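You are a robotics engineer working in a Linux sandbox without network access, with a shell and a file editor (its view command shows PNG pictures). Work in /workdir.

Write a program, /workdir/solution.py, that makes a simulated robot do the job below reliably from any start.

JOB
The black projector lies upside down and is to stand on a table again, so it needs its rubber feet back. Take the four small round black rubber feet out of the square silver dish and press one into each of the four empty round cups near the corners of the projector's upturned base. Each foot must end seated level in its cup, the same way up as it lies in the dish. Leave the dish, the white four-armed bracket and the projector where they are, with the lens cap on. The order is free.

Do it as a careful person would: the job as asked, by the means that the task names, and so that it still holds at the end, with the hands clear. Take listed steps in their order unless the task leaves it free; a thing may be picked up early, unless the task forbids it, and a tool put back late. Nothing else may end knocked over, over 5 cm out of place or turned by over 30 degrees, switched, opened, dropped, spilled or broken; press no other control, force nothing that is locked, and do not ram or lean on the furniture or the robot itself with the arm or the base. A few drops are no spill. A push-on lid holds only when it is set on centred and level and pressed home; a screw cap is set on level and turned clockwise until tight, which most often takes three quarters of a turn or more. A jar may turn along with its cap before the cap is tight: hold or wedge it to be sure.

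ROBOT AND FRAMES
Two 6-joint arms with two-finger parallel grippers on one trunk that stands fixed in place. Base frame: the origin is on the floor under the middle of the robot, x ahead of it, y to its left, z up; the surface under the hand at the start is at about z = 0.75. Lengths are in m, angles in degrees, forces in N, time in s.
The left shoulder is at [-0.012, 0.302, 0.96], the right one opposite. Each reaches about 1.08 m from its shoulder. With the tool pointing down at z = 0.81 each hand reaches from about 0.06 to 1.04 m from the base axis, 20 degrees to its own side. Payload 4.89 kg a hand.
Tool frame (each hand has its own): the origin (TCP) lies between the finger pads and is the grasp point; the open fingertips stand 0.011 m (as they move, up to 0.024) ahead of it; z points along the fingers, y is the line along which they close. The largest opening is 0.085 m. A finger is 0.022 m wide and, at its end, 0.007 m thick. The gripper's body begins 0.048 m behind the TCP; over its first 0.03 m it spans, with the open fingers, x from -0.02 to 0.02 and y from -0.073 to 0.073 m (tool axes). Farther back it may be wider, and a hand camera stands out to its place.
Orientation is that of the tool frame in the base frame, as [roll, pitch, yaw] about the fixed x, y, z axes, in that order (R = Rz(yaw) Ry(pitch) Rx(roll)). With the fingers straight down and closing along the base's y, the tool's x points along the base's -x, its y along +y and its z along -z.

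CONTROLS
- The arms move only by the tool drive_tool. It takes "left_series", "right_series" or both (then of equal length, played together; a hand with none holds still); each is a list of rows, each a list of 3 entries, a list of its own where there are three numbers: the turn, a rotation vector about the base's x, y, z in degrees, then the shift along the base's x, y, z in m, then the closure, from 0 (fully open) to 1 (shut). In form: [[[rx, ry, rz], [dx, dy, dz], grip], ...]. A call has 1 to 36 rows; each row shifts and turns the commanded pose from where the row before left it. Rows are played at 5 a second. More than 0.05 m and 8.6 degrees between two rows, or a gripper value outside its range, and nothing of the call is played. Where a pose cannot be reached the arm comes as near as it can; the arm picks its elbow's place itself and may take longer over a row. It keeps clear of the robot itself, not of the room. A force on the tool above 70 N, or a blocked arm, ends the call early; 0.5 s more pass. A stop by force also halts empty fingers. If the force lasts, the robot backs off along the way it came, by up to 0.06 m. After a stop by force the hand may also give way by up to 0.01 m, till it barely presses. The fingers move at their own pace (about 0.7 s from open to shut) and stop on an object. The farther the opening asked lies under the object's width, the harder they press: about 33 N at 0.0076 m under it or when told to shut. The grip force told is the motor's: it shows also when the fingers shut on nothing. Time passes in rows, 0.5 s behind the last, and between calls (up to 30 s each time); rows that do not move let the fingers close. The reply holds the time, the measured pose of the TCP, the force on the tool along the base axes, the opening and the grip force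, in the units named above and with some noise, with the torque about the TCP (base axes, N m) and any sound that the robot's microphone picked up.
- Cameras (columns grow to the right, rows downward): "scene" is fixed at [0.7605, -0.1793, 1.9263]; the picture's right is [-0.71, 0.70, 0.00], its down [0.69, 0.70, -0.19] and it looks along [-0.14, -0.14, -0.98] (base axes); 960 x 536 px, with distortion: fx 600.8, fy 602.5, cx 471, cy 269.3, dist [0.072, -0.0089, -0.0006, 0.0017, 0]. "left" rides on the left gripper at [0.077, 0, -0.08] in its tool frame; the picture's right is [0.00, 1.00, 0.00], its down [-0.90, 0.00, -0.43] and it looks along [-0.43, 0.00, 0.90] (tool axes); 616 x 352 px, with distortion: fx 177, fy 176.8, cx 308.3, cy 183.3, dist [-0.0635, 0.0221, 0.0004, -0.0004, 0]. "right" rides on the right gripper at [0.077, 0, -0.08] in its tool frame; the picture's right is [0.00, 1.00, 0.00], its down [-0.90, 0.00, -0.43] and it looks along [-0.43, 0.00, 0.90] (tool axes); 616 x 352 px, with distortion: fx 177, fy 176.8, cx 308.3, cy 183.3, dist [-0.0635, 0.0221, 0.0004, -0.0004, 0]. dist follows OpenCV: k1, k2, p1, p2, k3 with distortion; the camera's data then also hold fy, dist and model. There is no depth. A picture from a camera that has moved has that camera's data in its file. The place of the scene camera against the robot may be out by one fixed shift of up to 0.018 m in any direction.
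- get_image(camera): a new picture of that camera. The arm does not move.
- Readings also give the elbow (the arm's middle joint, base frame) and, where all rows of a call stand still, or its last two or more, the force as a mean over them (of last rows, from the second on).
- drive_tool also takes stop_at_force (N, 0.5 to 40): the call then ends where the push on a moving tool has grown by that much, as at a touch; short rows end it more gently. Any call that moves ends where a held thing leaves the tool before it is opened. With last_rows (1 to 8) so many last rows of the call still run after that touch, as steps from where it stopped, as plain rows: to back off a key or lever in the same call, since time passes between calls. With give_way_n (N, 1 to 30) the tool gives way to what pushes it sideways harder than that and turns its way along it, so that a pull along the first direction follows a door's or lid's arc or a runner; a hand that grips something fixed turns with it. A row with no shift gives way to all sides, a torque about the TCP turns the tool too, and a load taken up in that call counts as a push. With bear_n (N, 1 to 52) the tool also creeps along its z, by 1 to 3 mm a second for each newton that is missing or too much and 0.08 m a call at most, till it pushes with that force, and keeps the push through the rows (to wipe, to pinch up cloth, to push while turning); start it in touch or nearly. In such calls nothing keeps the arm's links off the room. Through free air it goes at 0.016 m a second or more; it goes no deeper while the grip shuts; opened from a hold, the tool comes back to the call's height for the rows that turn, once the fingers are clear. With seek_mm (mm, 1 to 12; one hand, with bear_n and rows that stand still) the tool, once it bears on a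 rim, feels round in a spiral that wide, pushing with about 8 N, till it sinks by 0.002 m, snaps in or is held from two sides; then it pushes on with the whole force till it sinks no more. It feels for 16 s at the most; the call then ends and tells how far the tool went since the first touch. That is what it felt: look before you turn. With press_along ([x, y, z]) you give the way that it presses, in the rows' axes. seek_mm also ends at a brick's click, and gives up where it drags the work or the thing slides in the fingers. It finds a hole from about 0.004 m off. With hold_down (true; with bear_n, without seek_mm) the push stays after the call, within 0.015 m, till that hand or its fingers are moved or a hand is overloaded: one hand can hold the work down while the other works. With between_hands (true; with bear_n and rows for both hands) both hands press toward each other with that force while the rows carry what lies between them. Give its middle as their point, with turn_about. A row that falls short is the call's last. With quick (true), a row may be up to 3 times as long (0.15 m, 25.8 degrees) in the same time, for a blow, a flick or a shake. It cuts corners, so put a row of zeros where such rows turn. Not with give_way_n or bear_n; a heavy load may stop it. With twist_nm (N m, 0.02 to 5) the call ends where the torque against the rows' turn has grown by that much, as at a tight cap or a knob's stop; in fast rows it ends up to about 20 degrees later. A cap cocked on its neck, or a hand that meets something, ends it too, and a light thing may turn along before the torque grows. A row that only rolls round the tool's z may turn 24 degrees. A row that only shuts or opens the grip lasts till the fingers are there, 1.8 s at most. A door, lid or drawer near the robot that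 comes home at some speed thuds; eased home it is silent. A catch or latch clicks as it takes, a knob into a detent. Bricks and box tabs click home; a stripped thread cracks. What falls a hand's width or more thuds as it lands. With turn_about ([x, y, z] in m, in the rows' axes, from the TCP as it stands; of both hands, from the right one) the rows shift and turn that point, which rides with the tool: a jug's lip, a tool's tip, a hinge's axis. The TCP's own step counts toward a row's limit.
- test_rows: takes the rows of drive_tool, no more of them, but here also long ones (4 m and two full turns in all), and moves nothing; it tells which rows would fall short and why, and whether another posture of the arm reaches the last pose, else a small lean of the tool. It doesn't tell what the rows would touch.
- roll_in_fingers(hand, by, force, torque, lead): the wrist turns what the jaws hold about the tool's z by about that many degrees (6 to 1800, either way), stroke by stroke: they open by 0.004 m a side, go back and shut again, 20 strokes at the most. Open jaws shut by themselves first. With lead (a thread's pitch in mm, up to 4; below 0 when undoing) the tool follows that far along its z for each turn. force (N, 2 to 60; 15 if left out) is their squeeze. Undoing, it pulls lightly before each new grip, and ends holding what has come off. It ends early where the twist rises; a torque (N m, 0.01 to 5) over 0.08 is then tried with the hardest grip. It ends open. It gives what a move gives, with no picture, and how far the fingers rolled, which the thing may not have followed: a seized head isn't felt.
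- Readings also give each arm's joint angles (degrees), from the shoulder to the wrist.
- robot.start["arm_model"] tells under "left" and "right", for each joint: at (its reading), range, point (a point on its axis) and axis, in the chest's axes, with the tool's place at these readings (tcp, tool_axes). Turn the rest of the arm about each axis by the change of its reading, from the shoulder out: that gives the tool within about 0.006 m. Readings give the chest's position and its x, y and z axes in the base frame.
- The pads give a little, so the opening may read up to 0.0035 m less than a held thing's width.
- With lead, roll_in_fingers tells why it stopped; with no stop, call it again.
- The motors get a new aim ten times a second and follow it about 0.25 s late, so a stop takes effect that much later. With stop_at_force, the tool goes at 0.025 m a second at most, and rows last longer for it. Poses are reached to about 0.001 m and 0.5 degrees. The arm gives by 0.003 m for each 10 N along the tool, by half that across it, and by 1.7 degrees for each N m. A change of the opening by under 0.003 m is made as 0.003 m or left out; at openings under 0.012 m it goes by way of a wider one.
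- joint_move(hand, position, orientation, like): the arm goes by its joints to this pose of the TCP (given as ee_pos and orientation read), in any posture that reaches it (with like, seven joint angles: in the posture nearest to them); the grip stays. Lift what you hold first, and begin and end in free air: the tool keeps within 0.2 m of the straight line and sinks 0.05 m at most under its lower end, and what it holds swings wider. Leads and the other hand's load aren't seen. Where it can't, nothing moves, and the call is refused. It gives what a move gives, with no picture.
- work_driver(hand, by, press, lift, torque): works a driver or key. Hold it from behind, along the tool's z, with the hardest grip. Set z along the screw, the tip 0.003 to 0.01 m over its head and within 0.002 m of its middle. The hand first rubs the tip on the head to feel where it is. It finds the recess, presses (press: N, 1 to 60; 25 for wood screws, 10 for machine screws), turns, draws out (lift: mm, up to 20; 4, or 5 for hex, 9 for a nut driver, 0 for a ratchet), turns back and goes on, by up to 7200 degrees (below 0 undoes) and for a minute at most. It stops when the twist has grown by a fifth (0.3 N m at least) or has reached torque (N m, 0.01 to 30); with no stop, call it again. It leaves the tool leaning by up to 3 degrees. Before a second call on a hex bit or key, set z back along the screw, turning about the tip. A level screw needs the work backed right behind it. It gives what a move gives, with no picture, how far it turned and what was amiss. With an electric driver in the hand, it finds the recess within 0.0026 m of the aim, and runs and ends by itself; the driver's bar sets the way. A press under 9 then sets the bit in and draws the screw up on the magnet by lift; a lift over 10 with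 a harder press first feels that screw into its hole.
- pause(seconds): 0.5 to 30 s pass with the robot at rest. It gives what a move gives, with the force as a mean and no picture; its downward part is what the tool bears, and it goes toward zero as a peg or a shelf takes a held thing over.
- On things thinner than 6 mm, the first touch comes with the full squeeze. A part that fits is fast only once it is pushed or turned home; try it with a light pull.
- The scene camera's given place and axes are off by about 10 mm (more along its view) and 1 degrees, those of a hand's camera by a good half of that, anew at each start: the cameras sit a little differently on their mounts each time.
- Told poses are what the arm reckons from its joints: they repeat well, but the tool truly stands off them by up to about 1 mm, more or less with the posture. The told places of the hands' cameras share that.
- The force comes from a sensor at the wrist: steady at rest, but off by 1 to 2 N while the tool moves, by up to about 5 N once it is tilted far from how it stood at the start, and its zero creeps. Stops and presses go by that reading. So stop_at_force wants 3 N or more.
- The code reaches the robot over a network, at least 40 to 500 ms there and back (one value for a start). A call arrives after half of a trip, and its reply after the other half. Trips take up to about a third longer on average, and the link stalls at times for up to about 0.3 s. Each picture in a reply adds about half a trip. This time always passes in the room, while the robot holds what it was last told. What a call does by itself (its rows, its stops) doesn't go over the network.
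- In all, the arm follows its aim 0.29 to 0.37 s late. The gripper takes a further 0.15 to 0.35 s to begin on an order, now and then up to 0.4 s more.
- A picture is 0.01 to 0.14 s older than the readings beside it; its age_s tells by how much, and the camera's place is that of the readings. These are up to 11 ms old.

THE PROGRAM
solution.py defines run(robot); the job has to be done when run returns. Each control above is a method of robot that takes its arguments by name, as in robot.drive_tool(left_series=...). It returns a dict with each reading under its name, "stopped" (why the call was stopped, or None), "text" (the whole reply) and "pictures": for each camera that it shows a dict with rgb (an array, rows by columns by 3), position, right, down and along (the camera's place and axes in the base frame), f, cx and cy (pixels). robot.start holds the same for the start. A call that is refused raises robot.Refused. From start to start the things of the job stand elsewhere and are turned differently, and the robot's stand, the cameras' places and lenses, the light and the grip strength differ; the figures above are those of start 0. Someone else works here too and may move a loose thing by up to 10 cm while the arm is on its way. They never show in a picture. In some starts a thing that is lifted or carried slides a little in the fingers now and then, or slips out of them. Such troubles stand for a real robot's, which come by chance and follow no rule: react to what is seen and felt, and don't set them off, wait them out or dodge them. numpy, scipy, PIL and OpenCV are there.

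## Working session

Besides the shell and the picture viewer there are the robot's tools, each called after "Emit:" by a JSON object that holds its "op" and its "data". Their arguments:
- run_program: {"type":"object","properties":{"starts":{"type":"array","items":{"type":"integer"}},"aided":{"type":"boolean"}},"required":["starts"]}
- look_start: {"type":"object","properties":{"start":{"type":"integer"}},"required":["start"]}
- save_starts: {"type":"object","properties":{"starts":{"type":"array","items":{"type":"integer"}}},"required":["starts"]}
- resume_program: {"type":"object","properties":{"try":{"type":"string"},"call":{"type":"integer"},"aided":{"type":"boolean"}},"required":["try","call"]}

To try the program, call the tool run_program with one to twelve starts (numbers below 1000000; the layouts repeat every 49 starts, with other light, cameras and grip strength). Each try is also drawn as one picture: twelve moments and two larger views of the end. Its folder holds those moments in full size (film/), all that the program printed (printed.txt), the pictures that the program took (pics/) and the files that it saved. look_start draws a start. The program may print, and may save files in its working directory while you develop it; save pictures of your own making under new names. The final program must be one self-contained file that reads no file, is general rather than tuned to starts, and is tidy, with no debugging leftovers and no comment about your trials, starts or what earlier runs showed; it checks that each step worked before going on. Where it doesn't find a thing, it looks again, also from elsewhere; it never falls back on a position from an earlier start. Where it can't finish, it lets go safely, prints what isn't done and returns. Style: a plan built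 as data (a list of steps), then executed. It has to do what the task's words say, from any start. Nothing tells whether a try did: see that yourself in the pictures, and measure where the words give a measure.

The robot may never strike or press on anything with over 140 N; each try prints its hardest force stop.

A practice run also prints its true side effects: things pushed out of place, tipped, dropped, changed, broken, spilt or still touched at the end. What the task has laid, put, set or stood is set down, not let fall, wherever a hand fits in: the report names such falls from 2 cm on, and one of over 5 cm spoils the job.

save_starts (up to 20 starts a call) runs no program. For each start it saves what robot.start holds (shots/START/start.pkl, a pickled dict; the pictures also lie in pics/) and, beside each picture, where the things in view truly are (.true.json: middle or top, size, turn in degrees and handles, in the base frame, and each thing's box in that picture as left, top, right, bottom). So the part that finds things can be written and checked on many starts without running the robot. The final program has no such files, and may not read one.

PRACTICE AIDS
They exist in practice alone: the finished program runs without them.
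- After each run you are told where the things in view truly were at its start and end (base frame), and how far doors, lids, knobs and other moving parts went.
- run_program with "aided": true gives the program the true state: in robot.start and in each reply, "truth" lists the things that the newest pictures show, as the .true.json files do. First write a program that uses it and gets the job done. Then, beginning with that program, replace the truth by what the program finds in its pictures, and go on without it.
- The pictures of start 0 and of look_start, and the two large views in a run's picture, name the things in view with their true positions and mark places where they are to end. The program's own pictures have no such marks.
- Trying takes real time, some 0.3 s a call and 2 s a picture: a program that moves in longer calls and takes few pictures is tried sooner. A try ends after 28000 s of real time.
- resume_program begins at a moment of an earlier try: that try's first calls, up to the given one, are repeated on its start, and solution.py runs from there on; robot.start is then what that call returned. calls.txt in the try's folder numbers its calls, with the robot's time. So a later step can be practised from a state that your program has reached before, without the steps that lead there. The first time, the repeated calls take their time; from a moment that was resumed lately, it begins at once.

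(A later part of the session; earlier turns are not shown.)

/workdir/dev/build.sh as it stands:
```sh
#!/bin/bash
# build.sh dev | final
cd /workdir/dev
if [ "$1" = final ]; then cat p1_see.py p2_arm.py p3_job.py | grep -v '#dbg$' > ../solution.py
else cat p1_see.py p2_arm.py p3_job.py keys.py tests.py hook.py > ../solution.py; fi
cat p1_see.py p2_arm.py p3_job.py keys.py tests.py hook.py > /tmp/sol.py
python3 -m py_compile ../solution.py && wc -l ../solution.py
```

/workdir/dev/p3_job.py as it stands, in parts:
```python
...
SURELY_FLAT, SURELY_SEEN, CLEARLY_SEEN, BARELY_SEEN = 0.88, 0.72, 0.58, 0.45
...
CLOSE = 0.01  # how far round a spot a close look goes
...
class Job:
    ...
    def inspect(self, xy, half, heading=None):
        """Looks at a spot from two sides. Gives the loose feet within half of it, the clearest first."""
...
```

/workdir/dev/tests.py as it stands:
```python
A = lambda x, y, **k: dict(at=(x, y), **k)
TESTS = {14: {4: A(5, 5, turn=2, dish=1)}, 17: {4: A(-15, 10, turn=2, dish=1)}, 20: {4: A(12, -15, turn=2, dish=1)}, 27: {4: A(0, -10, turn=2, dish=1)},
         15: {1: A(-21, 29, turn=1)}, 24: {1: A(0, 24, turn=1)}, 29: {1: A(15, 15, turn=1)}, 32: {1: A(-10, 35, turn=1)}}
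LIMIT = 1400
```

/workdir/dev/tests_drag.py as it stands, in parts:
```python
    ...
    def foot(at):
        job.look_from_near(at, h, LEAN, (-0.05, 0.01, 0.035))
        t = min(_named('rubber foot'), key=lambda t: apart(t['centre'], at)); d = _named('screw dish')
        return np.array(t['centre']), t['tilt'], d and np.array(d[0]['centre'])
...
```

```bash
cd /workdir; cat dev/p3_job.py
```

```text
# ---------------------------------------------------------------- the job

LEANS = (LEAN, LEAN + 8)
OTHER_TILTS = (58.0, 20.0, 5.0)
TURNING_TILTS = (69.0, -8.0)
CUP_SWINGS = (12, 20, 30, 45, 60, 80, 100, 120)
FOOT_SWINGS = (12, *range(20, 290, 10))
IMPOSSIBLE = 10.0  # the cost of a pose that leaves the hand no room
PRESS_FORCE = 45.0
NO_FOOT, PROUD = -0.0012, 0.0007  # heights felt in a cup, counted from a seated foot's
PINCH_HEIGHT, FIRM_WIDTH = 0.0006, 0.0098
PINCH_AHEAD = ((5, 40, 69), (-0.0017, 0.0003, 0.0009))  # tilts, and how far past a foot's middle the fingertips go
OVER_TABLE, OVER_BASE, OVER_CUPS, OVERHEAD = 0.768, 0.8665, 0.877, 0.975
CARRY_PACE, CLIMB_PACE = 0.018, 0.035
SURELY_FLAT, SURELY_SEEN, CLEARLY_SEEN, BARELY_SEEN = 0.88, 0.72, 0.58, 0.45
IN_DISH = 0.15  # how much surer a find is on the bright, plain floor of the dish
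CLOSE = 0.01  # how far round a spot a close look goes
WHOLE_TABLE = ((0.65, 0.0), 0.47)  # a middle, and how far round it to look
TRIES, TRIES_AT_A_SPOT = 12, 6
PATIENCE, VAIN_SEARCH = 8, 4  # how many false finds end all searching, and as how many a search with no find counts
# First guesses at how far a hand camera is off along its view.
ROUGH_MOUNTS = np.outer(np.arange(-0.032, 0.041, 0.008), [0, 0, 1, 0, 0, 0])
# Views of the dish: turn, tilt, and the fingertips' place ahead, aside and above its middle.
CALIBRATION_VIEWS = ((0, 40, (-0.07, 0, 0.08)), (0, 40, (-0.06, 0, 0.025)), (0, 40, (-0.09, 0.03, 0.03)),
                     (30, 40, (-0.055, -0.03, 0.025)), (30, 15, (-0.045, 0, 0.025)),
                     (70, 15, (-0.045, 0, 0.03)), (0, 15, (-0.045, 0, 0.025)))
CUP_VIEWS = ((-0.045, 0, 0.012), (-0.03, 0.015, 0.012), (-0.027, -0.01, 0.012))
FOOT_VIEW = (-0.025, 0, 0.014)
ROOM_AT_CUP = ((0.004, 0, -0.03), (0.004, 0, 0.03), (-0.05, 0, 0.03))  # what the arm has to reach round a cup
DISH_VIEWS = ((-0.07, 0, 0.035), (-0.06, 0.05, 0.035), (-0.06, -0.05, 0.035))
# Spots over which the projector's top is viewed, from its middle: away from the arm's base, and aside.
SURVEY = ((0.09, 0.0), (-0.06, 0.08), (-0.06, -0.08))

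# Spots on which to turn a foot over, from the middle of the dish.
BENCHES = ((0, 0), (0.015, 0.1), (0.015, -0.1), (0.015, 0.14), (0.015, -0.14), (0.015, 0.18), (0.015, -0.18))
# Flat spots of the base beside a cup, counted inward from it.
LEDGES = ((0.012, 0.032), (0.012, 0.058), (0.04, 0.04))
# Where to feel for the mouth of a cup: ahead and aside of where it was seen, in mm.
PROBES = ((0, 0), (-1.2, 0), (1.2, 0), (-0.6, 1), (0.6, -1), (-0.6, -1), (0.6, 1),
          (-2.4, 0), (2.4, 0), (-1.8, 1), (1.8, -1), (-1.8, -1), (1.8, 1), (0, 2), (0, -2))

# A cup as measured: its centre, the hand's heading and tilt there, a felt spot of the base beside it,
# whether it is empty, and where its foot has been set down.
Target = collections.namedtuple("Target", "centre heading tilt ledge empty foot", defaults=(True, None))
# A loose foot: how clearly it was seen, its centre, its axis if it seems to stand on edge, and whether its top is dark.
Foot = collections.namedtuple("Foot", "score centre axis upright")
# A spot to search: how far round it, how clear a find must be to end the search, the heading from which to look,
# and the score of the spot itself if nothing is made out there.
Lead = collections.namedtuple("Lead", "spot half enough heading hint", defaults=(CLEARLY_SEEN, None, 0.0))
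Step = collections.namedtuple("Step", "action cup")


def is_surely_flat(foot):
    """Whether a foot is seen well enough to rule out that it stands on its edge, where it looks dark too."""
    return foot.axis is None and foot.score > (SURELY_FLAT if foot.upright else SURELY_SEEN)


class Job:
    """What is known of the room, and the steps of the work."""

    def __init__(self, robot):
        self.robot = robot
        self.arms = [Arm(robot, "right"), Arm(robot, "left")]
        self.dish = self.projector = self.target = self.table_front = self.first_scene = None
        self.shares = {}  # the arm for each cup
        self.surveys = {}  # for each arm, poses with views of the projector while no foot lay on it
        self.mishaps = []  # where the fingers were when a step failed
        self.rests = []  # where a foot was set down for later
        self.duds = []  # where a try at a foot came to nothing, and its heading
        self.seated, self.astray, self.patience = set(), False, PATIENCE

    # Finding the dish and the projector

    def scene(self):
        for arm in self.arms:
            arm.park()
        return View(self.robot.get_image(camera="scene")["pictures"]["scene"])

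    def look_over(self, xy, back, height):
        arm, middle = self.arm, at_height(xy, height)
        headings = [arm.heading_at(middle, swing) for swing in CUP_SWINGS]
        poses = [(middle - back * about_z(heading)[:, 0], heading, LEAN) for heading in headings]
        arm.travel(*min(poses, key=lambda pose: max(0.5, arm.strain(*pose))))
        return arm.look()

    def guesses(self, see, known):
        """Rough places of a thing: where it was, then by the scene camera, then by hand from high up."""
        if known is not None:
            yield known
        for xy in (None, None, (0.6, -0.25), (0.6, 0.1), (0.85, -0.25), (0.8, 0.1)):
            if xy is None:
                place = see(self.scene(), *WHOLE_TABLE)
            else:
                xy = (xy[0], self.arm.sign * xy[1])
                place = see(self.look_over(xy, 0.12, 1.05), xy, 0.25)
            if place is not None:
                yield place

    def find(self, name, see, known):
        for guess in self.guesses(see, known):
            for back, height in ((0.11, 0.94), (0.2, 1.04)):
                view = self.look_over(guess.xy, back, height)
                place = see(view, guess.xy, 0.16)
                if place is not None:
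                    return place, view
        raise Trouble(f"the {name} is not in sight")

    def sight_projector(self, view, centre, half):
        """Sees the projector, even where an unchecked hand camera is so far off that it shows at the wrong size."""
        place = see_projector(view, centre, half)
        if place is None and view.on_hand and not self.arm.calibrated:
            mounts = [mount for mount in ROUGH_MOUNTS if see_projector(view.mounted(mount), centre, half)]
            if len(mounts) > 1:
                self.arm.mount = np.median(mounts, 0)
                dbg('ROUGH', mm(self.arm.mount[2]))  #dbg
                place = see_projector(view.mounted(self.arm.mount), centre, half)
        return place

    def find_projector(self):
        self.projector, _ = self.find("projector", self.sight_projector, self.projector)
        dbg('projector', tproj(self.projector))  #dbg

    def find_dish(self):
        self.dish, view = self.find("dish", see_dish, self.dish)
        projector = see_projector(view, self.projector.xy, 0.16)
        dbg('dish', tdish(self.dish), tproj(projector))  #dbg
        if projector is not None and apart(projector.xy, self.projector.xy) > 0.025:
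            known = self.projector
            self.find_projector()
            if apart(known.xy, self.projector.xy) > 0.008:
                raise Trouble("the projector has been moved")

    def relief(self, points):
        """The height of what stands at these points."""
        in_dish = np.abs(self.dish.local(points)).max(-1)
        return np.select(
            [beside(self.projector, points) == 0, in_dish < DISH_HALF + 0.002, points[..., 0] > self.table_front],
            [projector_height(self.projector.local(points)), np.interp(in_dish, DISH_WALL, DISH_LEVELS), TABLE], 0.0)

    # Choosing arm and heading

    def ledges(self, cup):
        return [self.projector.point(CUPS[cup] - np.sign(CUPS[cup]) * inward, BASE) for inward in LEDGES]

    def way_to_cup(self, arm, cup):
        """Cost, heading and tilt of the easiest way for an arm to work at a cup."""
        centre = self.projector.point(CUPS[cup], CUP_RIM)
        ways = []
        for swing, tilt in itertools.product(CUP_SWINGS, LEANS):
            heading = arm.heading_at(centre, swing)
            points = [centre + about_z(heading) @ offset for offset in ROOM_AT_CUP]
            strain = max(arm.strain(point, heading, tilt) for point in points + self.ledges(cup)[:1])
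            ways.append((strain + swing / 600 + abs(tilt - LEAN) / 60, heading, tilt))
        return min(ways)

    def way_to_foot(self, arm, point, *tilts):
        """Cost and heading of the easiest way to work at a point of a surface, clear of what is round it."""
        ways = []
        for swing in FOOT_SWINGS:
            heading = arm.heading_at(point, swing)
            poses = [(point + about_z(heading) @ offset, heading, tilt)
                     for offset in ((0, 0, 0), FOOT_VIEW) for tilt in tilts]
            room = min(arm.clearance(*pose, self.projector) for pose in poses) if point[2] < HOUSING - 0.03 else 1.0
            underside = point + UNDERSIDE @ attitude(heading, tilts[0]).T
            snag = np.maximum(self.relief(underside) - underside[:, 2] - 0.0003, 0)
            failed = sum(apart(point, dud) < 0.006 and abs(heading - way) < 15 for dud, way in self.duds)
            strain = max(arm.strain(*pose) for pose in poses + [(at_height(point, CLEAR_HEIGHT), heading, LEAN)])
            cost = strain + abs(swing - 20) / 1000 + 0.4 * failed + max(0.0, 0.03 - room) / 0.025
            cost += (snag.max() + 3 * snag.mean()) / 0.005 + IMPOSSIBLE * (room < 0.004 or strain > 1.3)
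            ways.append((cost, heading))
        return min(ways)

    def way_to_stray(self, foot, tilt):
        """Heading and tilt at which to get at a stray foot; that tilt is liked best."""
        floor = foot - FOOT_HEIGHT / 2 * UP
        ways = [self.way_to_foot(self.arm, floor, lean) + (lean,) for lean in (tilt, *OTHER_TILTS)]
        cost, heading, tilt = min(ways, key=lambda way: way[0] + 0.3 * (way[2] != tilt))
        dbg('  way', round(cost, 2), round(self.arm.swing_at(foot, heading)), round(heading), tilt)  #dbg
        if cost > IMPOSSIBLE:
            self.duds += [(foot, heading)] * TRIES_AT_A_SPOT
            raise Trouble("the stray foot is out of reach")
        return heading, tilt

    def bench(self):
        """The best spot on which to turn a foot over, near the dish but rather not in it, and the heading for that."""
        spots = [at_height(xy, self.relief(xy)) for xy in self.dish.xy + BENCHES]
        ways = [(*self.way_to_foot(self.arm, spot, *TURNING_TILTS), spot)
                for spot in spots if TABLE <= spot[2] < DISH_RIM]
        cost, heading, spot = min(ways, key=lambda way: way[0] + (apart(way[2], self.dish.xy) or 0.5))
        dbg('  bench', round(cost, 2), mm(spot[:2] - self.dish.xy), round(self.arm.swing_at(spot, heading)))  #dbg
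        if cost > IMPOSSIBLE:
            raise Trouble("there is no room to turn a foot over")
        return spot, heading

    def share_out(self):
        """Settles which arm does which of the open cups."""
        cups, costs = [cup for cup in CUPS if cup not in self.seated], {}
        for arm, cup in itertools.product(self.arms, cups):
            at_cup, _, tilt = self.way_to_cup(arm, cup)
            costs[arm, cup] = max(at_cup, self.way_to_foot(arm, self.dish.point((0, 0), DISH_FLOOR), tilt)[0])

        def total(choice):
            each = [costs[pair] for pair in zip(choice, cups)]
            unchecked = sum(0.4 + arm.checks ** 2 / 2 for arm in set(choice) if not arm.calibrated)
            return sum(cost + 10 * (cost > 1.1) for cost in each) + unchecked
        self.shares = dict(zip(cups, min(itertools.product(self.arms, repeat=len(cups)), key=total)))
        dbg('share', *['%s %.2f cup %d/%d;' % (a.side[0], costs[a, c], a.swing_at(self.projector.point(CUPS[c], 0), self.way_to_cup(a, c)[1]) + .5, self.way_to_cup(a, c)[2]) for c, a in self.shares.items()])  #dbg

    def use(self, arm):
        for other in self.arms:
            if other is not arm:
                other.park()
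        self.arm = arm

    def is_near_and_clear(self, point, heading, tilt):
        """Whether the hand can go straight to a pose, without a wide swing and clear of dish and projector."""
        arm = self.arm
        return abs(arm.swing_at(point, heading) - arm.swing_at(arm.point, arm.heading)) < 100 and all(
            pose[0][2] > DISH_RIM + 0.003 and arm.clearance(*pose, self.projector) > 0.01 and arm.strain(*pose) < 1.2
            for pose in arm.path(arm.pose, (point, heading, tilt), 0.015))

    def approach(self, *pose):
        if pose[0][2] < HOUSING - 0.02 and self.arm.clearance(*pose, self.projector) < 0.002:
            raise Trouble("there is no room for the hand beside the projector")
        (self.arm.move if self.is_near_and_clear(*pose) else self.arm.travel)(*pose)

    def stand(self, spot, heading, tilt, offset):
        """The pose at an offset from a spot, or as much higher as the projector calls for."""
        point = spot + about_z(heading) @ offset
        while point[2] < CLEAR_HEIGHT and self.arm.clearance(point, heading, tilt, self.projector) < 0.012:
            point[2] += 0.01
        return self.arm.eased(point, heading, tilt)

    def look_from_near(self, *where):
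        self.approach(*self.stand(*where))
        return self.arm.look()

    def calibrate(self, arm):
        """Finds how a hand camera really sits, from views of the feet in the dish."""
        self.use(arm)
        arm.checks += 1
        self.find_projector()
        self.find_dish()
        middle = self.dish.point((0, 0), DISH_FLOOR)
        sightings, feet, mount = [], None, arm.mount
        swing = arm.swing_at(middle, self.way_to_foot(arm, middle, LEAN)[1])

        def misses(unknown):
            spots = unknown[6:].reshape(-1, 3)
            return np.concatenate([v.mounted(unknown[:6]).project(spots[k]) - pixel for v, k, pixel in sightings] + [
                unknown[:3] * 30, unknown[3:6] * 15, (spots[:, 2] - DISH_FLOOR - FOOT_HEIGHT / 2) * 150])
        for turn, tilt, offset in CALIBRATION_VIEWS:
            heading = min((arm.heading_at(middle, swing + either) for either in (turn, -turn)),
                          key=lambda way: max(0.7, arm.strain(middle + about_z(way) @ offset, way, tilt)))
            view = self.look_from_near(middle, heading, tilt, offset).mounted(mount)
            dish = see_dish(view, self.dish.xy, 0.04)
            seen = [] if dish is None else see_feet(view, dish)
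            dbg('  cal', len(seen), round(arm.point[2], 3))  #dbg
            if not seen:
                continue
            if feet is None:
                feet = np.array(seen)
            shifts = [s - f for s in seen for f in feet if apart(s, f) < 0.016]
            for centre in seen:
                gaps = np.linalg.norm(feet + (np.median(shifts, 0) if shifts else 0) - centre, axis=1)
                if gaps.min() < 0.005:
                    sightings.append((view, gaps.argmin(), view.project(centre)))
< truncated lines 271-531 >
...floor + 0.012 * way + np.multiply.outer((0.005, 0.01, 0.015), ways)
            return np.mean(np.abs(self.relief(round_it) - floor[2]) > 0.002) - 0.06 * abs(way @ axis) - 0.005 * way[0]
        ways = np.vstack([EDGE_AXES, -EDGE_AXES])
        return min(ways, key=cost)

    def lies_flat(self, foot):
        """Touches a foot from above. One that stands on its edge is tipped over, or rolled away from a wall."""
        arm, floor = self.arm, foot.centre - FOOT_HEIGHT / 2 * UP
        heading, tilt = self.way_to_stray(foot.centre, LEAN)
        self.duds.append((foot.centre, heading))
        arm.move(grip=SHUT, rest=0)
        self.approach(floor + 0.018 * UP, heading, tilt)
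        height = arm.touch(0.026)[2] - floor[2]
        dbg('  lies', mm(height), tilt, theld(arm, True), foot.axis)  #dbg
        is_flat, is_on_edge = (abs(height - size) < 0.0025 for size in (FOOT_HEIGHT, 2 * FOOT_RADIUS))
        if is_flat:
            self.duds.pop()
        elif not is_on_edge:
            self.duds += self.duds[-1:] * (TRIES_AT_A_SPOT // 2 - 1 if foot.score > CLEARLY_SEEN else TRIES_AT_A_SPOT)
            self.patience -= 1
        else:
            way = self.way_to_tip(floor, about_z(heading)[:, 0] if foot.axis is None else foot.axis)
            dbg('  tip', way)  #dbg
            arm.move(arm.point + 0.009 * way - 0.001 * UP, pace=0.003, yields=True)
        arm.shift(up=0.014, pace=0.007, rest=0)
        return is_flat

    def turn_over(self, foot, bench, heading):
        """Turns a foot onto its edge and, unless it falls flat by itself, on from there."""
        arm, ahead = self.arm, about_z(heading)[:, 0]
        for _ in range(2):
            self.pinch(foot, heading, TURNING_TILTS[0])
            arm.move(at_height(bench, OVER_TABLE + 0.002) - 0.004 * ahead, tilt=TURNING_TILTS[1], pace=0.03)
            foot = at_height(self.let_go(), foot[2]) + 0.003 * ahead
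            self.mishaps.append(foot)
            dbg('  turned', theld(arm, True))  #dbg
            if any(map(is_surely_flat, self.inspect(foot, 0.02, heading))):
                return

    def take_stray(self, tilt):
        """Takes up a stray foot if it is fit to be carried as it lies. Else it is brought a step nearer to that."""
        foot = self.search()
        self.mishaps.append(foot.centre)
        if not (is_surely_flat(foot) or self.lies_flat(foot)):
            return False
        bench, heading = (self.dish.point((0, 0), DISH_FLOOR), None) if foot.upright else self.bench()
        if foot.axis is None and not foot.upright and apart(foot.centre, bench) < 0.012:
            self.turn_over(foot.centre, bench, heading)
            return False
        self.pinch(foot.centre, *self.way_to_stray(foot.centre, tilt))
        if foot.axis is None and foot.upright and self.arm.tilt == tilt:
            return True
        self.put_down(bench)
        return False

    def sight_cup(self, guess):
        """The cup's centre from its brass insert or, where its floor glares, from that. Else None."""
        view = self.arm.look()
        for radius in (BRASS_RADIUS, CUP_RADIUS):
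            centre, size, share = fit_circle(view, guess, radius, BRASS, span=0.0025)
            dbg('  cup', tcup(centre), 'vs guess', mm(centre - guess)[:2], mm(size), round(share, 2))  #dbg
            right_size = min(abs(size - BRASS_RADIUS), abs(size - CUP_RADIUS)) < 0.0005
            if share > 0.8 and right_size and apart(centre, guess) < 0.005:
                return centre
        return None

    def locate_cup(self, guess, heading):
        """The centre of an empty cup from three views of it, or None."""
        sights = []
        for offset in CUP_VIEWS:
            self.arm.move(guess + about_z(heading) @ offset)
            sights.append(self.sight_cup(guess))
        sights = [centre for centre in sights if centre is not None]
        return np.median(sights, 0) if sights else None

    def feel_ledge(self, cup):
        """A free spot of the base beside a cup, at the height at which the arm feels it."""
        arm = self.arm
        for spot in self.ledges(cup):
            arm.rise(OVER_CUPS)
            arm.move(at_height(spot, OVER_CUPS), rest=0)
            arm.move(spot + 0.008 * UP)
            ledge = arm.touch(0.013)
            if abs(ledge[2] - BASE) < 0.0022:
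                return ledge
        raise Trouble("the projector's base is not at its height")

    def as_felt(self, height):
        """A height at the cup as the arm reckons it."""
        return height + self.target.ledge[2] - BASE

    def feel_foot(self, ahead):
        """Touches what stands in the cup. Gives how much higher it is than a seated foot."""
        arm, target = self.arm, self.target
        arm.rise(PROJECTOR_TOP + 0.006)
        arm.settle(at_height(target.centre, PROJECTOR_TOP + 0.006) + ahead * about_z(target.heading)[:, 0], 0.0006)
        return arm.touch(0.013)[2] - self.as_felt(PROJECTOR_TOP)

    def press_home(self, ahead):
        """Presses on the foot and feels across its near and far part. Gives where it still stands proud, or None."""
        if self.feel_foot(ahead) < NO_FOOT:
            raise Trouble("no foot is in the cup")
        self.arm.bear_down(PRESS_FORCE)
        heights = {part: self.feel_foot(part) for part in (-0.0025, 0.0025)}
        dbg('  heights', mm(list(heights.values())), tall(self.arm) and tseat(self.target.centre))  #dbg
        return max(heights, key=heights.get) if max(heights.values()) > PROUD else None

    # The steps

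    def prepare(self, _):
        """Finds the things and shares the cups out among the arms."""
        view = self.first_scene = self.scene()
        self.projector = next(self.guesses(self.sight_projector, see_projector(view, *WHOLE_TABLE)), None)
        self.dish = next(self.guesses(see_dish, see_dish(view, *WHOLE_TABLE)), None)
        if self.projector is None or self.dish is None:
            raise Trouble("the dish or the projector is not in sight")
        self.table_front = self.dish.xy[0] - DISH_HALF - 0.02
        self.share_out()
        for arm in self.arms[::-1]:
            if arm in self.shares.values() and not arm.calibrated:
                self.calibrate(arm)

    def measure(self, cup):
        """Finds the cup, feels the height of the base beside it, and makes sure that it is empty."""
        self.use(self.shares[cup])
        arm = self.arm
        if not arm.calibrated:
            self.calibrate(arm)
        arm.move(grip=SHUT)
        self.find_projector()
        guess = self.projector.point(CUPS[cup], CUP_FLOOR)
        cost, heading, tilt = self.way_to_cup(arm, cup)
        if cost > 1.3:
            self.share_out()
            if self.shares[cup] is not arm:
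                raise Trouble("the cup is out of this arm's reach")
        if not self.mishaps or arm not in self.surveys:
            self.survey()
        arm.travel(at_height(guess, CLEAR_HEIGHT) - 0.04 * about_z(heading)[:, 0], heading, tilt)
        centre = self.locate_cup(guess, heading)
        is_felt = self.target is not None and apart(self.target.centre, guess) < 0.003
        ledge = self.target.ledge if is_felt else self.feel_ledge(cup)
        self.target = Target(guess if centre is None else centre, heading, tilt, ledge)
        if centre is None and self.feel_foot(0.0) > NO_FOOT:
            self.target = self.target._replace(empty=False)
        dbg('  level', mm(self.target.ledge[2] - BASE), 'local', mm(self.projector.local(self.target.centre) - CUPS[cup]))  #dbg

    def fetch(self, _):
        """Takes up a foot: one that has strayed, or else one from the dish."""
        arm, tilt = self.arm, self.target.tilt
        if not self.target.empty:
            return
        arm.rise(grip=OPEN)
        self.find_dish()
        dbg_fetch(self)  #dbg
        for _ in range(7):
            foot = None if self.astray and self.patience > 0 else self.foot_in_dish(tilt)
            if foot is not None:
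                self.pinch(foot, self.way_to_foot(arm, at_height(foot, DISH_FLOOR), tilt)[1], tilt)
            if foot is not None or self.take_stray(tilt):
                self.astray = False
                return
        raise Trouble("no foot could be got dark side up")

    def carry(self, _):
        """Sets the foot down on the base beside its cup."""
        target = self.target
        if target.empty:
            dbg_carry(self)  #dbg
            self.bring(at_height(target.ledge, OVER_BASE), target.heading)
            self.target = target._replace(foot=self.let_go())

    def aim(self, _):
        """Looks at the cup again, in case it has shifted."""
        target = self.target
        if target.empty:
            self.arm.rise(OVER_CUPS)
            centre = self.locate_cup(target.centre, target.heading)
            if centre is not None:
                self.target = target._replace(centre=centre)

    def regrip(self, _):
        """Takes the foot again, higher up, so that it can reach into the cup."""
        arm, target, foot = self.arm, self.target, self.target.foot
        if not target.empty:
            return
        for height, least_width in ((0.0012, FIRM_WIDTH), (0.001, FIRM_WIDTH), (0.0008, 0.0)):
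            arm.move(at_height(foot, BASE + 0.0146) - 0.036 * about_z(target.heading)[:, 0])
            view = arm.look()
            points, scores, _ = foot_likeness(view, at_height(foot, BASE + FOOT_HEIGHT), 0.005, 0.00025)
            seen = points[np.unravel_index(scores.argmax(), scores.shape)]
            dbg('  ledge', round(scores.max(), 2), tfoot(seen), 'guess', tfoot(foot), 'bright', round(view.brightness(seen)), round(arm.pale))  #dbg
            if view.brightness(seen) > arm.pale:
                raise Trouble("the foot has turned over")
            foot = at_height(seen if scores.max() > 0.4 else foot, BASE + FOOT_HEIGHT / 2)
            if self.pinch(foot, target.heading, target.tilt, target.ledge[2] + height, least_width):
                return

    def insert(self, _):
        """Feels for the mouth of the cup with the foot, and lets it go only once it has sunk in."""
        arm, target = self.arm, self.target
        if not target.empty:
            return
        axes, rim = about_z(target.heading), self.as_felt(CUP_RIM)
        aim = at_height(target.centre, rim + 0.005) - axes[:, 0] * (arm.load[0] + 0.0003)
        aim = aim + dbg_miss(self)  #dbg
        arm.move(aim + 0.003 * UP, pace=0.015, rest=0)
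        for ahead, aside in PROBES:
            arm.settle(aim + axes @ [ahead / 1000, aside / 1000, 0], (0.0005, 0.0005, 0.001))
            height = arm.touch(0.009)[2]
            dbg('  try', ahead, aside, 'over rim', mm(height - rim), theld(arm, True))  #dbg
            if dbg_forced(): height = 0  #dbg
            if height < rim + 0.0006:
                arm.release(AJAR)
                return
            arm.shift(up=0.004, rest=0)
        raise Trouble("the foot does not go into the cup")

    def press(self, cup):
        """Presses the foot home and checks that it is there, dark side up and level."""
        arm, target = self.arm, self.target
        top = at_height(target.centre, PROJECTOR_TOP)
        arm.rise(OVER_CUPS)
        arm.move(top + about_z(target.heading) @ (-0.027, 0, 0.008))
        upright = arm.look().brightness(top) < arm.pale
        dbg('  released', tseat(top), upright)  #dbg
        arm.move(top + 0.008 * UP, grip=SHUT)
        proud = 0.0
        for _ in range(2 if upright else 0):
            proud = self.press_home(proud)
            arm.rise(OVER_CUPS)
            if proud is None:
                self.seated.add(cup)
                return
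        self.pinch(top, target.heading, target.tilt, self.as_felt(CUP_RIM) + 0.0005)
        raise Trouble("the foot did not sit right in its cup")

    def recover(self):
        """Gets the hand clear after a failed step. A foot that it still holds goes back into the dish."""
        arm, self.astray = self.arm, True
        for _ in range(3):
            self.mishaps.append(arm.point)
            try:
                if arm.way_back is not None:
                    arm.move(*arm.way_back)
                if arm.load is not None:
                    self.find_projector()
                    self.find_dish()
                    self.put_down(self.dish.point((0, 0), DISH_FLOOR))
                if arm.grip == PINCH:
                    arm.move(grip=OPEN, rest=2)
                arm.rise()
                return
            except Trouble as trouble:
                print(f"While getting clear: {trouble}.")

    def finish(self):
        """Sets down what a hand may still hold and lifts both hands well clear, one with the work in its view."""
        right, left = self.arms
        for arm in (left, right):
            try:
                if arm.load is not None:
                    arm.touch(arm.point[2] - TABLE + 0.003)
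                    arm.move(grip=OPEN, rest=2)
                if arm is right and left.parked and self.seated:
                    self.use(arm)
                    arm.rise(OVERHEAD)
                    self.look_over(self.projector.xy, 0.15, OVERHEAD)
                else:
                    arm.park()
            except Trouble as trouble:
                print(f"While taking the hands away: {trouble}.")


def steps_for(cup):
    actions = Job.measure, Job.fetch, Job.carry, Job.aim, Job.regrip, Job.insert, Job.press
    return [Step(action, cup) for action in actions]


def execute(job, plan):
    """Works through the steps. When one fails, its cup is begun again: at once, but every third time last."""
    whole, plan, failures = plan, list(plan), collections.Counter()
    while plan:
        step = plan.pop(0)
        dbg('==', step.action.__name__, step.cup, job.arm.reply['clock'])  #dbg
        try:
            step.action(job, step.cup)
        except (Trouble, ValueError) as trouble:
            print(f"{step.action.__name__} ({step.cup or 'all cups'}): {trouble}.")
            dbg('TROUBLE', step.action.__name__, trouble, 'at', job.arm.measured(), tall(job.arm))  #dbg
            job.recover()
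            failures[step.cup] += 1
            has_hope = failures[step.cup] < (TRIES if job.patience > 0 else 3)
            again = [other for other in whole if other.cup == step.cup and has_hope]
            plan = [other for other in plan if other.cup != step.cup]
            plan = again + plan if failures[step.cup] % 3 else plan + again


def run(robot):
    job = Job(robot)
    execute(job, [Step(Job.prepare, None)])
    order = sorted(job.shares, key=lambda cup: job.shares[cup] is not job.arm)
    execute(job, [step for cup in order for step in steps_for(cup)])
    job.finish()
    dbg('END', tall(job.arm))  #dbg
    missing = ", ".join(cup for cup in CUPS if cup not in job.seated)
    print(f"Not done: no foot is seated in these cups: {missing}." if missing else "All four feet are seated.")
```

```bash
cd /workdir; sed -n 268,410p dev/p3_job.py
```

```text
                gaps = np.linalg.norm(feet + (np.median(shifts, 0) if shifts else 0) - centre, axis=1)
                if gaps.min() < 0.005:
                    sightings.append((view, gaps.argmin(), view.project(centre)))
            fit = least_squares(misses, np.append(mount, feet), x_scale=0.001, loss="soft_l1", f_scale=0.4)
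            mount, feet = fit.x[:6], fit.x[6:].reshape(-1, 3)
        if len({id(view) for view, _, _ in sightings}) < 5:
            raise Trouble("too few views of the feet to check the camera")
        dbg('calibrated', arm.side, len(sightings), round(fit.fun[:2 * len(sightings)].std(), 2), mm(mount[:3]), np.degrees(mount[3:]).round(2), [tfoot(f) for f in feet])  #dbg
        if fit.fun[:2 * len(sightings)].std() > 0.5:
            raise Trouble("the views of the feet disagree")
        rubber = np.median([view.mounted(mount).brightness(feet[k]) for view, k, _ in sightings])
        arm.mount, arm.pale, arm.calibrated = mount, np.sqrt(235 * rubber), True

    # Finding feet

    def foot_in_dish(self, tilt):
        """The centre of the handiest foot that lies dark side up in the dish, or None."""
        arm = self.arm
        middle = self.dish.point((0, 0), DISH_FLOOR)
        heading = self.way_to_foot(arm, middle, tilt)[1]
        for offset in DISH_VIEWS:
            view = self.look_from_near(middle, heading, tilt, offset)
            dish = see_dish(view, self.dish.xy, 0.04)
            if dish is None:
                self.dish = None
                raise Trouble("the dish is not where it was")
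            self.dish = dish
            feet = [foot for foot in see_feet(view, dish) if view.brightness(foot) < arm.pale]
            if feet:
                foot = min(feet, key=lambda f: self.way_to_foot(arm, at_height(f, DISH_FLOOR), tilt)[0]
                           + 20 * min(apart(f, dish.xy), 0.02))
                spot = at_height(foot, DISH_FLOOR)
                view = self.look_from_near(spot, self.way_to_foot(arm, spot, tilt)[1], tilt, FOOT_VIEW)
                foot, radius, share = fit_circle(view, foot, FOOT_RADIUS, DARK, span=0.003)
                dbg('foot', len(feet), tfoot(foot), mm(radius), round(share, 2))  #dbg
                if share > 0.8 and abs(radius / FOOT_RADIUS - 1) < 0.15:
                    return foot
        return None

    def is_dud(self, spot):
        return sum(apart(spot, dud) < 0.004 for dud, _ in self.duds) >= TRIES_AT_A_SPOT

    def inspect(self, xy, half, heading=None):
        """Looks at a spot from two sides. Gives the loose feet within half of it, the clearest first."""
        arm = self.arm
        spot = at_height(xy, floor_under(self.relief(xy)))
        if heading is None:
            heading = self.way_to_foot(arm, spot + 0.03 * UP, LEAN)[1]
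        offsets = [(-0.03 - half, aside, 0.03) for aside in (-0.025, 0.025)]
        if max(arm.strain(*self.stand(spot, heading, LEAN, offset)) for offset in offsets) > 1.2:
            return []
        try:
            views = [self.look_from_near(spot, heading, LEAN, offset) for offset in offsets]
        except Trouble:
            self.recover()
            return []
        floors = {TABLE, DISH_FLOOR} if half > CLOSE or spot[2] < DISH_RIM else {spot[2]}
        feet = []
        for found in (see_flat_feet(views, spot, half, self.relief, self.projector),
                      see_feet_on_edge(views, spot, half, self.relief, floors)):
            for score, centre, axis in sorted(found, key=lambda foot: -foot[0]):
                is_dark = max(view.brightness(centre + 0.002 * UP) for view in views) < arm.pale
                is_new = all(apart(centre, other.centre) > 0.01 for other in feet)
                is_near = half > CLOSE or apart(centre, spot) < CLOSE
                is_sticker = outside(self.projector.local(centre), WHITE_PATCHES) == 0 and not is_dark
                if np.abs(self.dish.local(centre)).max() < DISH_WALL[0] - (0 if is_dark else FOOT_RADIUS):
                    score += IN_DISH
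                if is_new and is_near and score > BARELY_SEEN and not (is_sticker or self.is_dud(centre)):
                    feet.append(Foot(score, centre, axis, is_dark))
        dbg('  inspect', spot, half, [('F' if f.axis is None else 'E', float(round(f.score, 2)), int(f.upright), tfoot(f.centre)) for f in feet[:3]], tfoot(spot))  #dbg
        return feet

    def is_free_ground(self, spot):
        """Whether a spot is on the projector or near the ways on which feet are carried, where nothing else stands."""
        lane = np.linspace(self.dish.xy, self.projector.xy, 20)
        lane = [self.dish.xy, *self.rests, *lane[beside(self.projector, lane) > 0]]
        return self.relief(spot) > 0 and (beside(self.projector, spot) < 0.005 or to_nearest(spot[:2], lane) < 0.14)

    def survey(self):
        """Takes views of the projector's top, against which a stray foot will show."""
        arm, axes = self.arm, about_z(self.arm.bearing(self.projector.xy))[:2, :2]
        self.surveys[arm] = []
        for offset in SURVEY:
            view = self.look_over(self.projector.xy + axes @ offset, 0.13, CLEAR_HEIGHT)
            self.surveys[arm].append((arm.pose, view))

    def changed_spots(self, pairs, half, cell, least):
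        """The few places where something small has most plainly come to lie between the two views of some pairs."""
        spots = []
        for strength, spot in see_changes(pairs, self.projector.point((0, 0), BASE), half, cell, self.relief):
            is_cup = to_nearest(self.projector.local(spot), CUPS.values()) < 0.011
            if strength > least and self.is_free_ground(spot) and apart(spot, self.dish.xy) > 0.06 and not is_cup:
                spots.append((strength, spot))
                if len(spots) < 5: dbg('  change', round(strength, 1), mm(self.projector.local(spot)).round(), tfoot(spot))  #dbg
        return spots[:4]

    def leads(self):
        """Spots to search for a stray foot, the likeliest first."""
        arm, pairs = self.arm, []
        yield from (Lead(point, half, SURELY_SEEN) for point in self.mishaps[-1:] for half in (0.02, 0.06))
        arm.rise()
        arm.move(grip=SHUT)
        for pose, before in self.surveys.get(arm, ()):
            arm.travel(*pose)
            pairs.append((before, arm.look()))
        for strength, point in self.changed_spots(pairs, 0.25, 0.001, 2.8) if pairs else ():
            yield Lead(point, CLOSE, BARELY_SEEN, hint=min(strength / 8, CLEARLY_SEEN))
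        for index, point in reversed(list(enumerate(self.mishaps[:-1]))):
            if all(apart(point, later) > 0.025 for later in self.mishaps[index + 1:]):
                yield Lead(point, 0.06)
        yield Lead(self.dish.xy, 0.04, heading=self.way_to_foot(arm, self.dish.point((0, 0), DISH_FLOOR), LEAN)[1])
        yield Lead(self.dish.xy, 0.06)
        pair = self.first_scene, self.scene()
        seen = see_projector(pair[1], *WHOLE_TABLE) or self.projector
        for view in pair:
            view.mounted(np.zeros(6)).position[:2] += self.projector.xy - seen.xy
        for _, point in self.changed_spots([pair], 0.45, 0.0015, 1.0):
            yield Lead(point, 0.03)
        for local in itertools.product((-0.1, 0.0, 0.1), (-0.07, 0.06)):
            yield Lead(self.projector.point(local, BASE), 0.07)
        grid = [self.dish.xy + step for step in itertools.product(np.arange(0, 0.35, 0.1), np.arange(-0.3, 0.35, 0.1))]
        for point in sorted(grid, key=lambda point: apart(point, self.projector.xy)):
            if self.relief(point) == TABLE:
                yield Lead(point, 0.06)

    def follow_up(self, lead, examined):
        """The feet found at a lead. What a wide look shows is looked at from near, unless that was done before."""
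        feet = self.inspect(lead.spot, lead.half, lead.heading)[:2]
        if not feet and lead.hint and not self.is_dud(lead.spot):
            yield Foot(lead.hint, lead.spot, None, True)
        for foot in feet:
            if lead.half <= CLOSE:
                yield foot
            elif all(apart(foot.centre, old.centre) > 0.005 or foot.score > old.score + 0.1 for old in examined):
                examined.append(foot)
                nearer = self.inspect(foot.centre, CLOSE, lead.heading)
                if nearer or foot.score > SURELY_SEEN:
                    yield nearer[0] if nearer else foot

    def search(self):
        """Finds a foot that has strayed. A doubtful find counts only when there is no clear one anywhere."""
        examined, feet = [], []
        for lead in self.leads() if self.patience > 0 else ():
```

```bash
cd /workdir; sed -n 410,536p dev/p3_job.py
```

```text
        for lead in self.leads() if self.patience > 0 else ():
            for foot in self.follow_up(lead, examined) if self.is_free_ground(lead.spot) else ():
                if foot.score > lead.enough:
                    return foot
                feet.append(foot)
        if not feet:
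            self.patience -= VAIN_SEARCH
            raise Trouble("no loose foot is in sight")
        return max(feet, key=lambda foot: foot.score)

    # Handling feet

    def pinch(self, foot, heading, tilt, height=None, least_width=0.0, peels=2):
        """Takes a foot by its sides, at a height or else just over the floor as it is felt.

        A grip that reads narrow has only the foot's edge. Then it lets go again and gives False.
        """
        arm, axes = self.arm, about_z(heading)
        aim = foot + axes[:, 0] * np.interp(tilt, *PINCH_AHEAD)
        self.duds.append((foot, heading))
        arm.move(grip=OPEN, rest=0)
        self.approach(aim + 0.014 * UP, heading, tilt)
        before = arm.look() if apart(foot, self.dish.xy) < 0.07 else None
        if height is None:
            arm.move(aim + 0.005 * UP)
            height = arm.touch(0.014)[2] + PINCH_HEIGHT
            if height > foot[2] + 0.0003:
                raise Trouble("the fingers met something beside the foot")
        arm.settle(at_height(aim, height))
        arm.move(grip=PINCH, rest=2)
        dbg('grip floor', mm(height - foot[2]), 'up', mm(arm.measured()[2] - height), arm.reading('width'), arm.reading('gripper_force'))  #dbg
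        if not arm.holds_foot():
            raise Trouble("the fingers missed the foot")
        if arm.reading("width") < least_width:
            arm.release()
            return False
        self.duds.pop()
        arm.load = axes.T @ (foot - arm.measured())
        low = arm.point
        arm.move(aim + 0.014 * UP, pace=0.007)
        if before is not None and has_moved(self.dish, before, arm.look()):
            self.peel(low)
            if not peels:
                raise Trouble("the foot sticks to the dish")
            dbg('PEELED')  #dbg
            return self.pinch(foot, heading, tilt, height, least_width, peels - 1)
        dbg('held', mm(arm.load), 'true', theld(arm, True))  #dbg
        return True

    def peel(self, low):
        """Sets the dish back, rocks the held foot till its sticky side comes away, and leaves it there."""
        arm, tilt = self.arm, self.arm.tilt
        arm.move(low, pace=0.005, yields=True)
        for lean in (min(tilt + 22, TURNING_TILTS[0]), tilt - 28, tilt):
            pose = low, arm.heading, lean
            if arm.clearance(*pose, self.projector) > 0.002 and arm.strain(*pose) < 1.3:
                arm.move(tilt=lean, pace=0.013, yields=True)
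        arm.release()

    def hazard(self, start, end):
        """How bad a stretch is for a foot that may fall: flat, open ground is best."""
        points = np.linspace(start, end, 40)
        by_wall = beside(self.projector, points) < 0.03
        by_edge = points[:, 0] < self.table_front + 0.035
        return apart(start, end) * np.mean(np.where(self.relief(points) == BASE, 0.15, 0.2 + by_wall + by_edge))

    def low_stretch(self, start, toward, swing):
        """How far the hand can go from start toward a point at the height of start."""
        arm, reached = self.arm, start
        for point in np.linspace(start, at_height(toward, start[2]), 40):
            pose = point, arm.heading_at(point, swing), arm.tilt
            if arm.clearance(*pose, self.projector) < 0.018 or arm.strain(*pose) > 0.8:
                break
            reached = point
        return reached

    def bring(self, end, heading):
        """Carries a foot to a point, as low over the table and the projector as they allow."""
        arm = self.arm
        arm.rise(OVER_TABLE, pace=CARRY_PACE)
        if end[2] > HOUSING or not self.is_near_and_clear(end, heading, arm.tilt):
            first, last = arm.swing_at(arm.point, arm.heading), arm.swing_at(end, heading)
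            ways = [self.projector.point(local, OVER_CUPS)
                    for local in itertools.product(np.linspace(-0.085, 0.085, 7), np.linspace(-0.025, 0.07, 5))]
            via = min(ways, key=lambda point: self.hazard(arm.point, point) + self.hazard(point, end))
            low = at_height(via, OVER_BASE)
            climb, descent = self.low_stretch(arm.point, via, first), self.low_stretch(end, via, last)
            legs = [(first, [climb]), (first, [at_height(climb, OVER_CUPS + 0.003), via, low]), (last, [low])]
            if end[2] < HOUSING:
                legs.append((last, [via, at_height(descent, OVER_CUPS + 0.003), descent]))
            for swing, points in legs:
                poses = [(point, arm.heading_at(point, swing), arm.tilt) for point in points]
                poses = [pose for pose in poses if arm.strain(*pose) < 1.2]
                is_wide_turn = abs(arm.swing_at(arm.point, arm.heading) - swing) > 25
                if poses and (is_wide_turn or np.linalg.norm(poses[-1][0] - arm.point) > 0.001):
                    arm.follow(poses, CLIMB_PACE if abs(points[-1][2] - arm.point[2]) > 0.05 else CARRY_PACE, rest=0)
                dbg_drop(self, points, climb, via)  #dbg
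        arm.move(end, heading, pace=CARRY_PACE, rest=0)

    def let_go(self):
        """Sets the held foot on what is below it. Gives the point at which the fingers opened."""
        point = self.arm.touch(0.022)
        self.arm.release()
        return point

    def put_down(self, spot):
        """Sets the held foot down in the dish or on the table."""
        arm, above = self.arm, at_height(spot, OVER_TABLE)
        heading = arm.heading_at(spot, arm.swing_at(arm.point, arm.heading))
        if arm.clearance(spot, heading, arm.tilt, self.projector) < 0.015 or arm.strain(spot, heading, arm.tilt) > 1:
            cost, heading = self.way_to_foot(arm, spot, arm.tilt)
            if cost > IMPOSSIBLE:
                raise Trouble("there is no room to set the foot down")
        self.rests.append(spot[:2])
        self.bring(above, heading)
        self.mishaps.append(self.let_go())
        self.astray = False

    def way_to_tip(self, floor, axis):
        """The way to push a foot that stands on its edge: toward open ground, and there along its axis."""
        def cost(way):
            round_it = floor + 0.012 * way + np.multiply.outer((0.005, 0.01, 0.015), ways)
            return np.mean(np.abs(self.relief(round_it) - floor[2]) > 0.002) - 0.06 * abs(way @ axis) - 0.005 * way[0]
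        ways = np.vstack([EDGE_AXES, -EDGE_AXES])
        return min(ways, key=cost)

    def lies_flat(self, foot):
```

```bash
cd /workdir; cp dev/p3_job.py dev/p3_v10.py; python3 - <<'E'
p='dev/p3_job.py'
s=open(p).read()
old="""                nearer = self.inspect(foot.centre, CLOSE, lead.heading)
                if nearer or foot.score > SURELY_SEEN:
                    yield nearer[0] if nearer else foot
"""
new="""                nearer = self.inspect(foot.centre, CLOSE, lead.heading)[:1]
                if nearer or foot.score > SURELY_SEEN:
                    yield max(nearer + [foot], key=is_surely_flat)
"""
assert old in s
open(p,'w').write(s.replace(old,new))
E
dev/build.sh final; grep -n "dbg\|truth\|open(" solution.py; awk 'length>120' solution.py; python3 -c "import pyflakes" 2>&1 | tail -1; python3 -c "
import importlib.util as u
s=u.spec_from_file_location('s','solution.py'); m=u.module_from_spec(s); s.loader.exec_module(m); print('ok', m.run)"; cp solution.py dev/final_042.py
```

```text
1469 ../solution.py
ModuleNotFoundError: No module named 'pyflakes'
ok <function run at 0x7f068da927a0>
```

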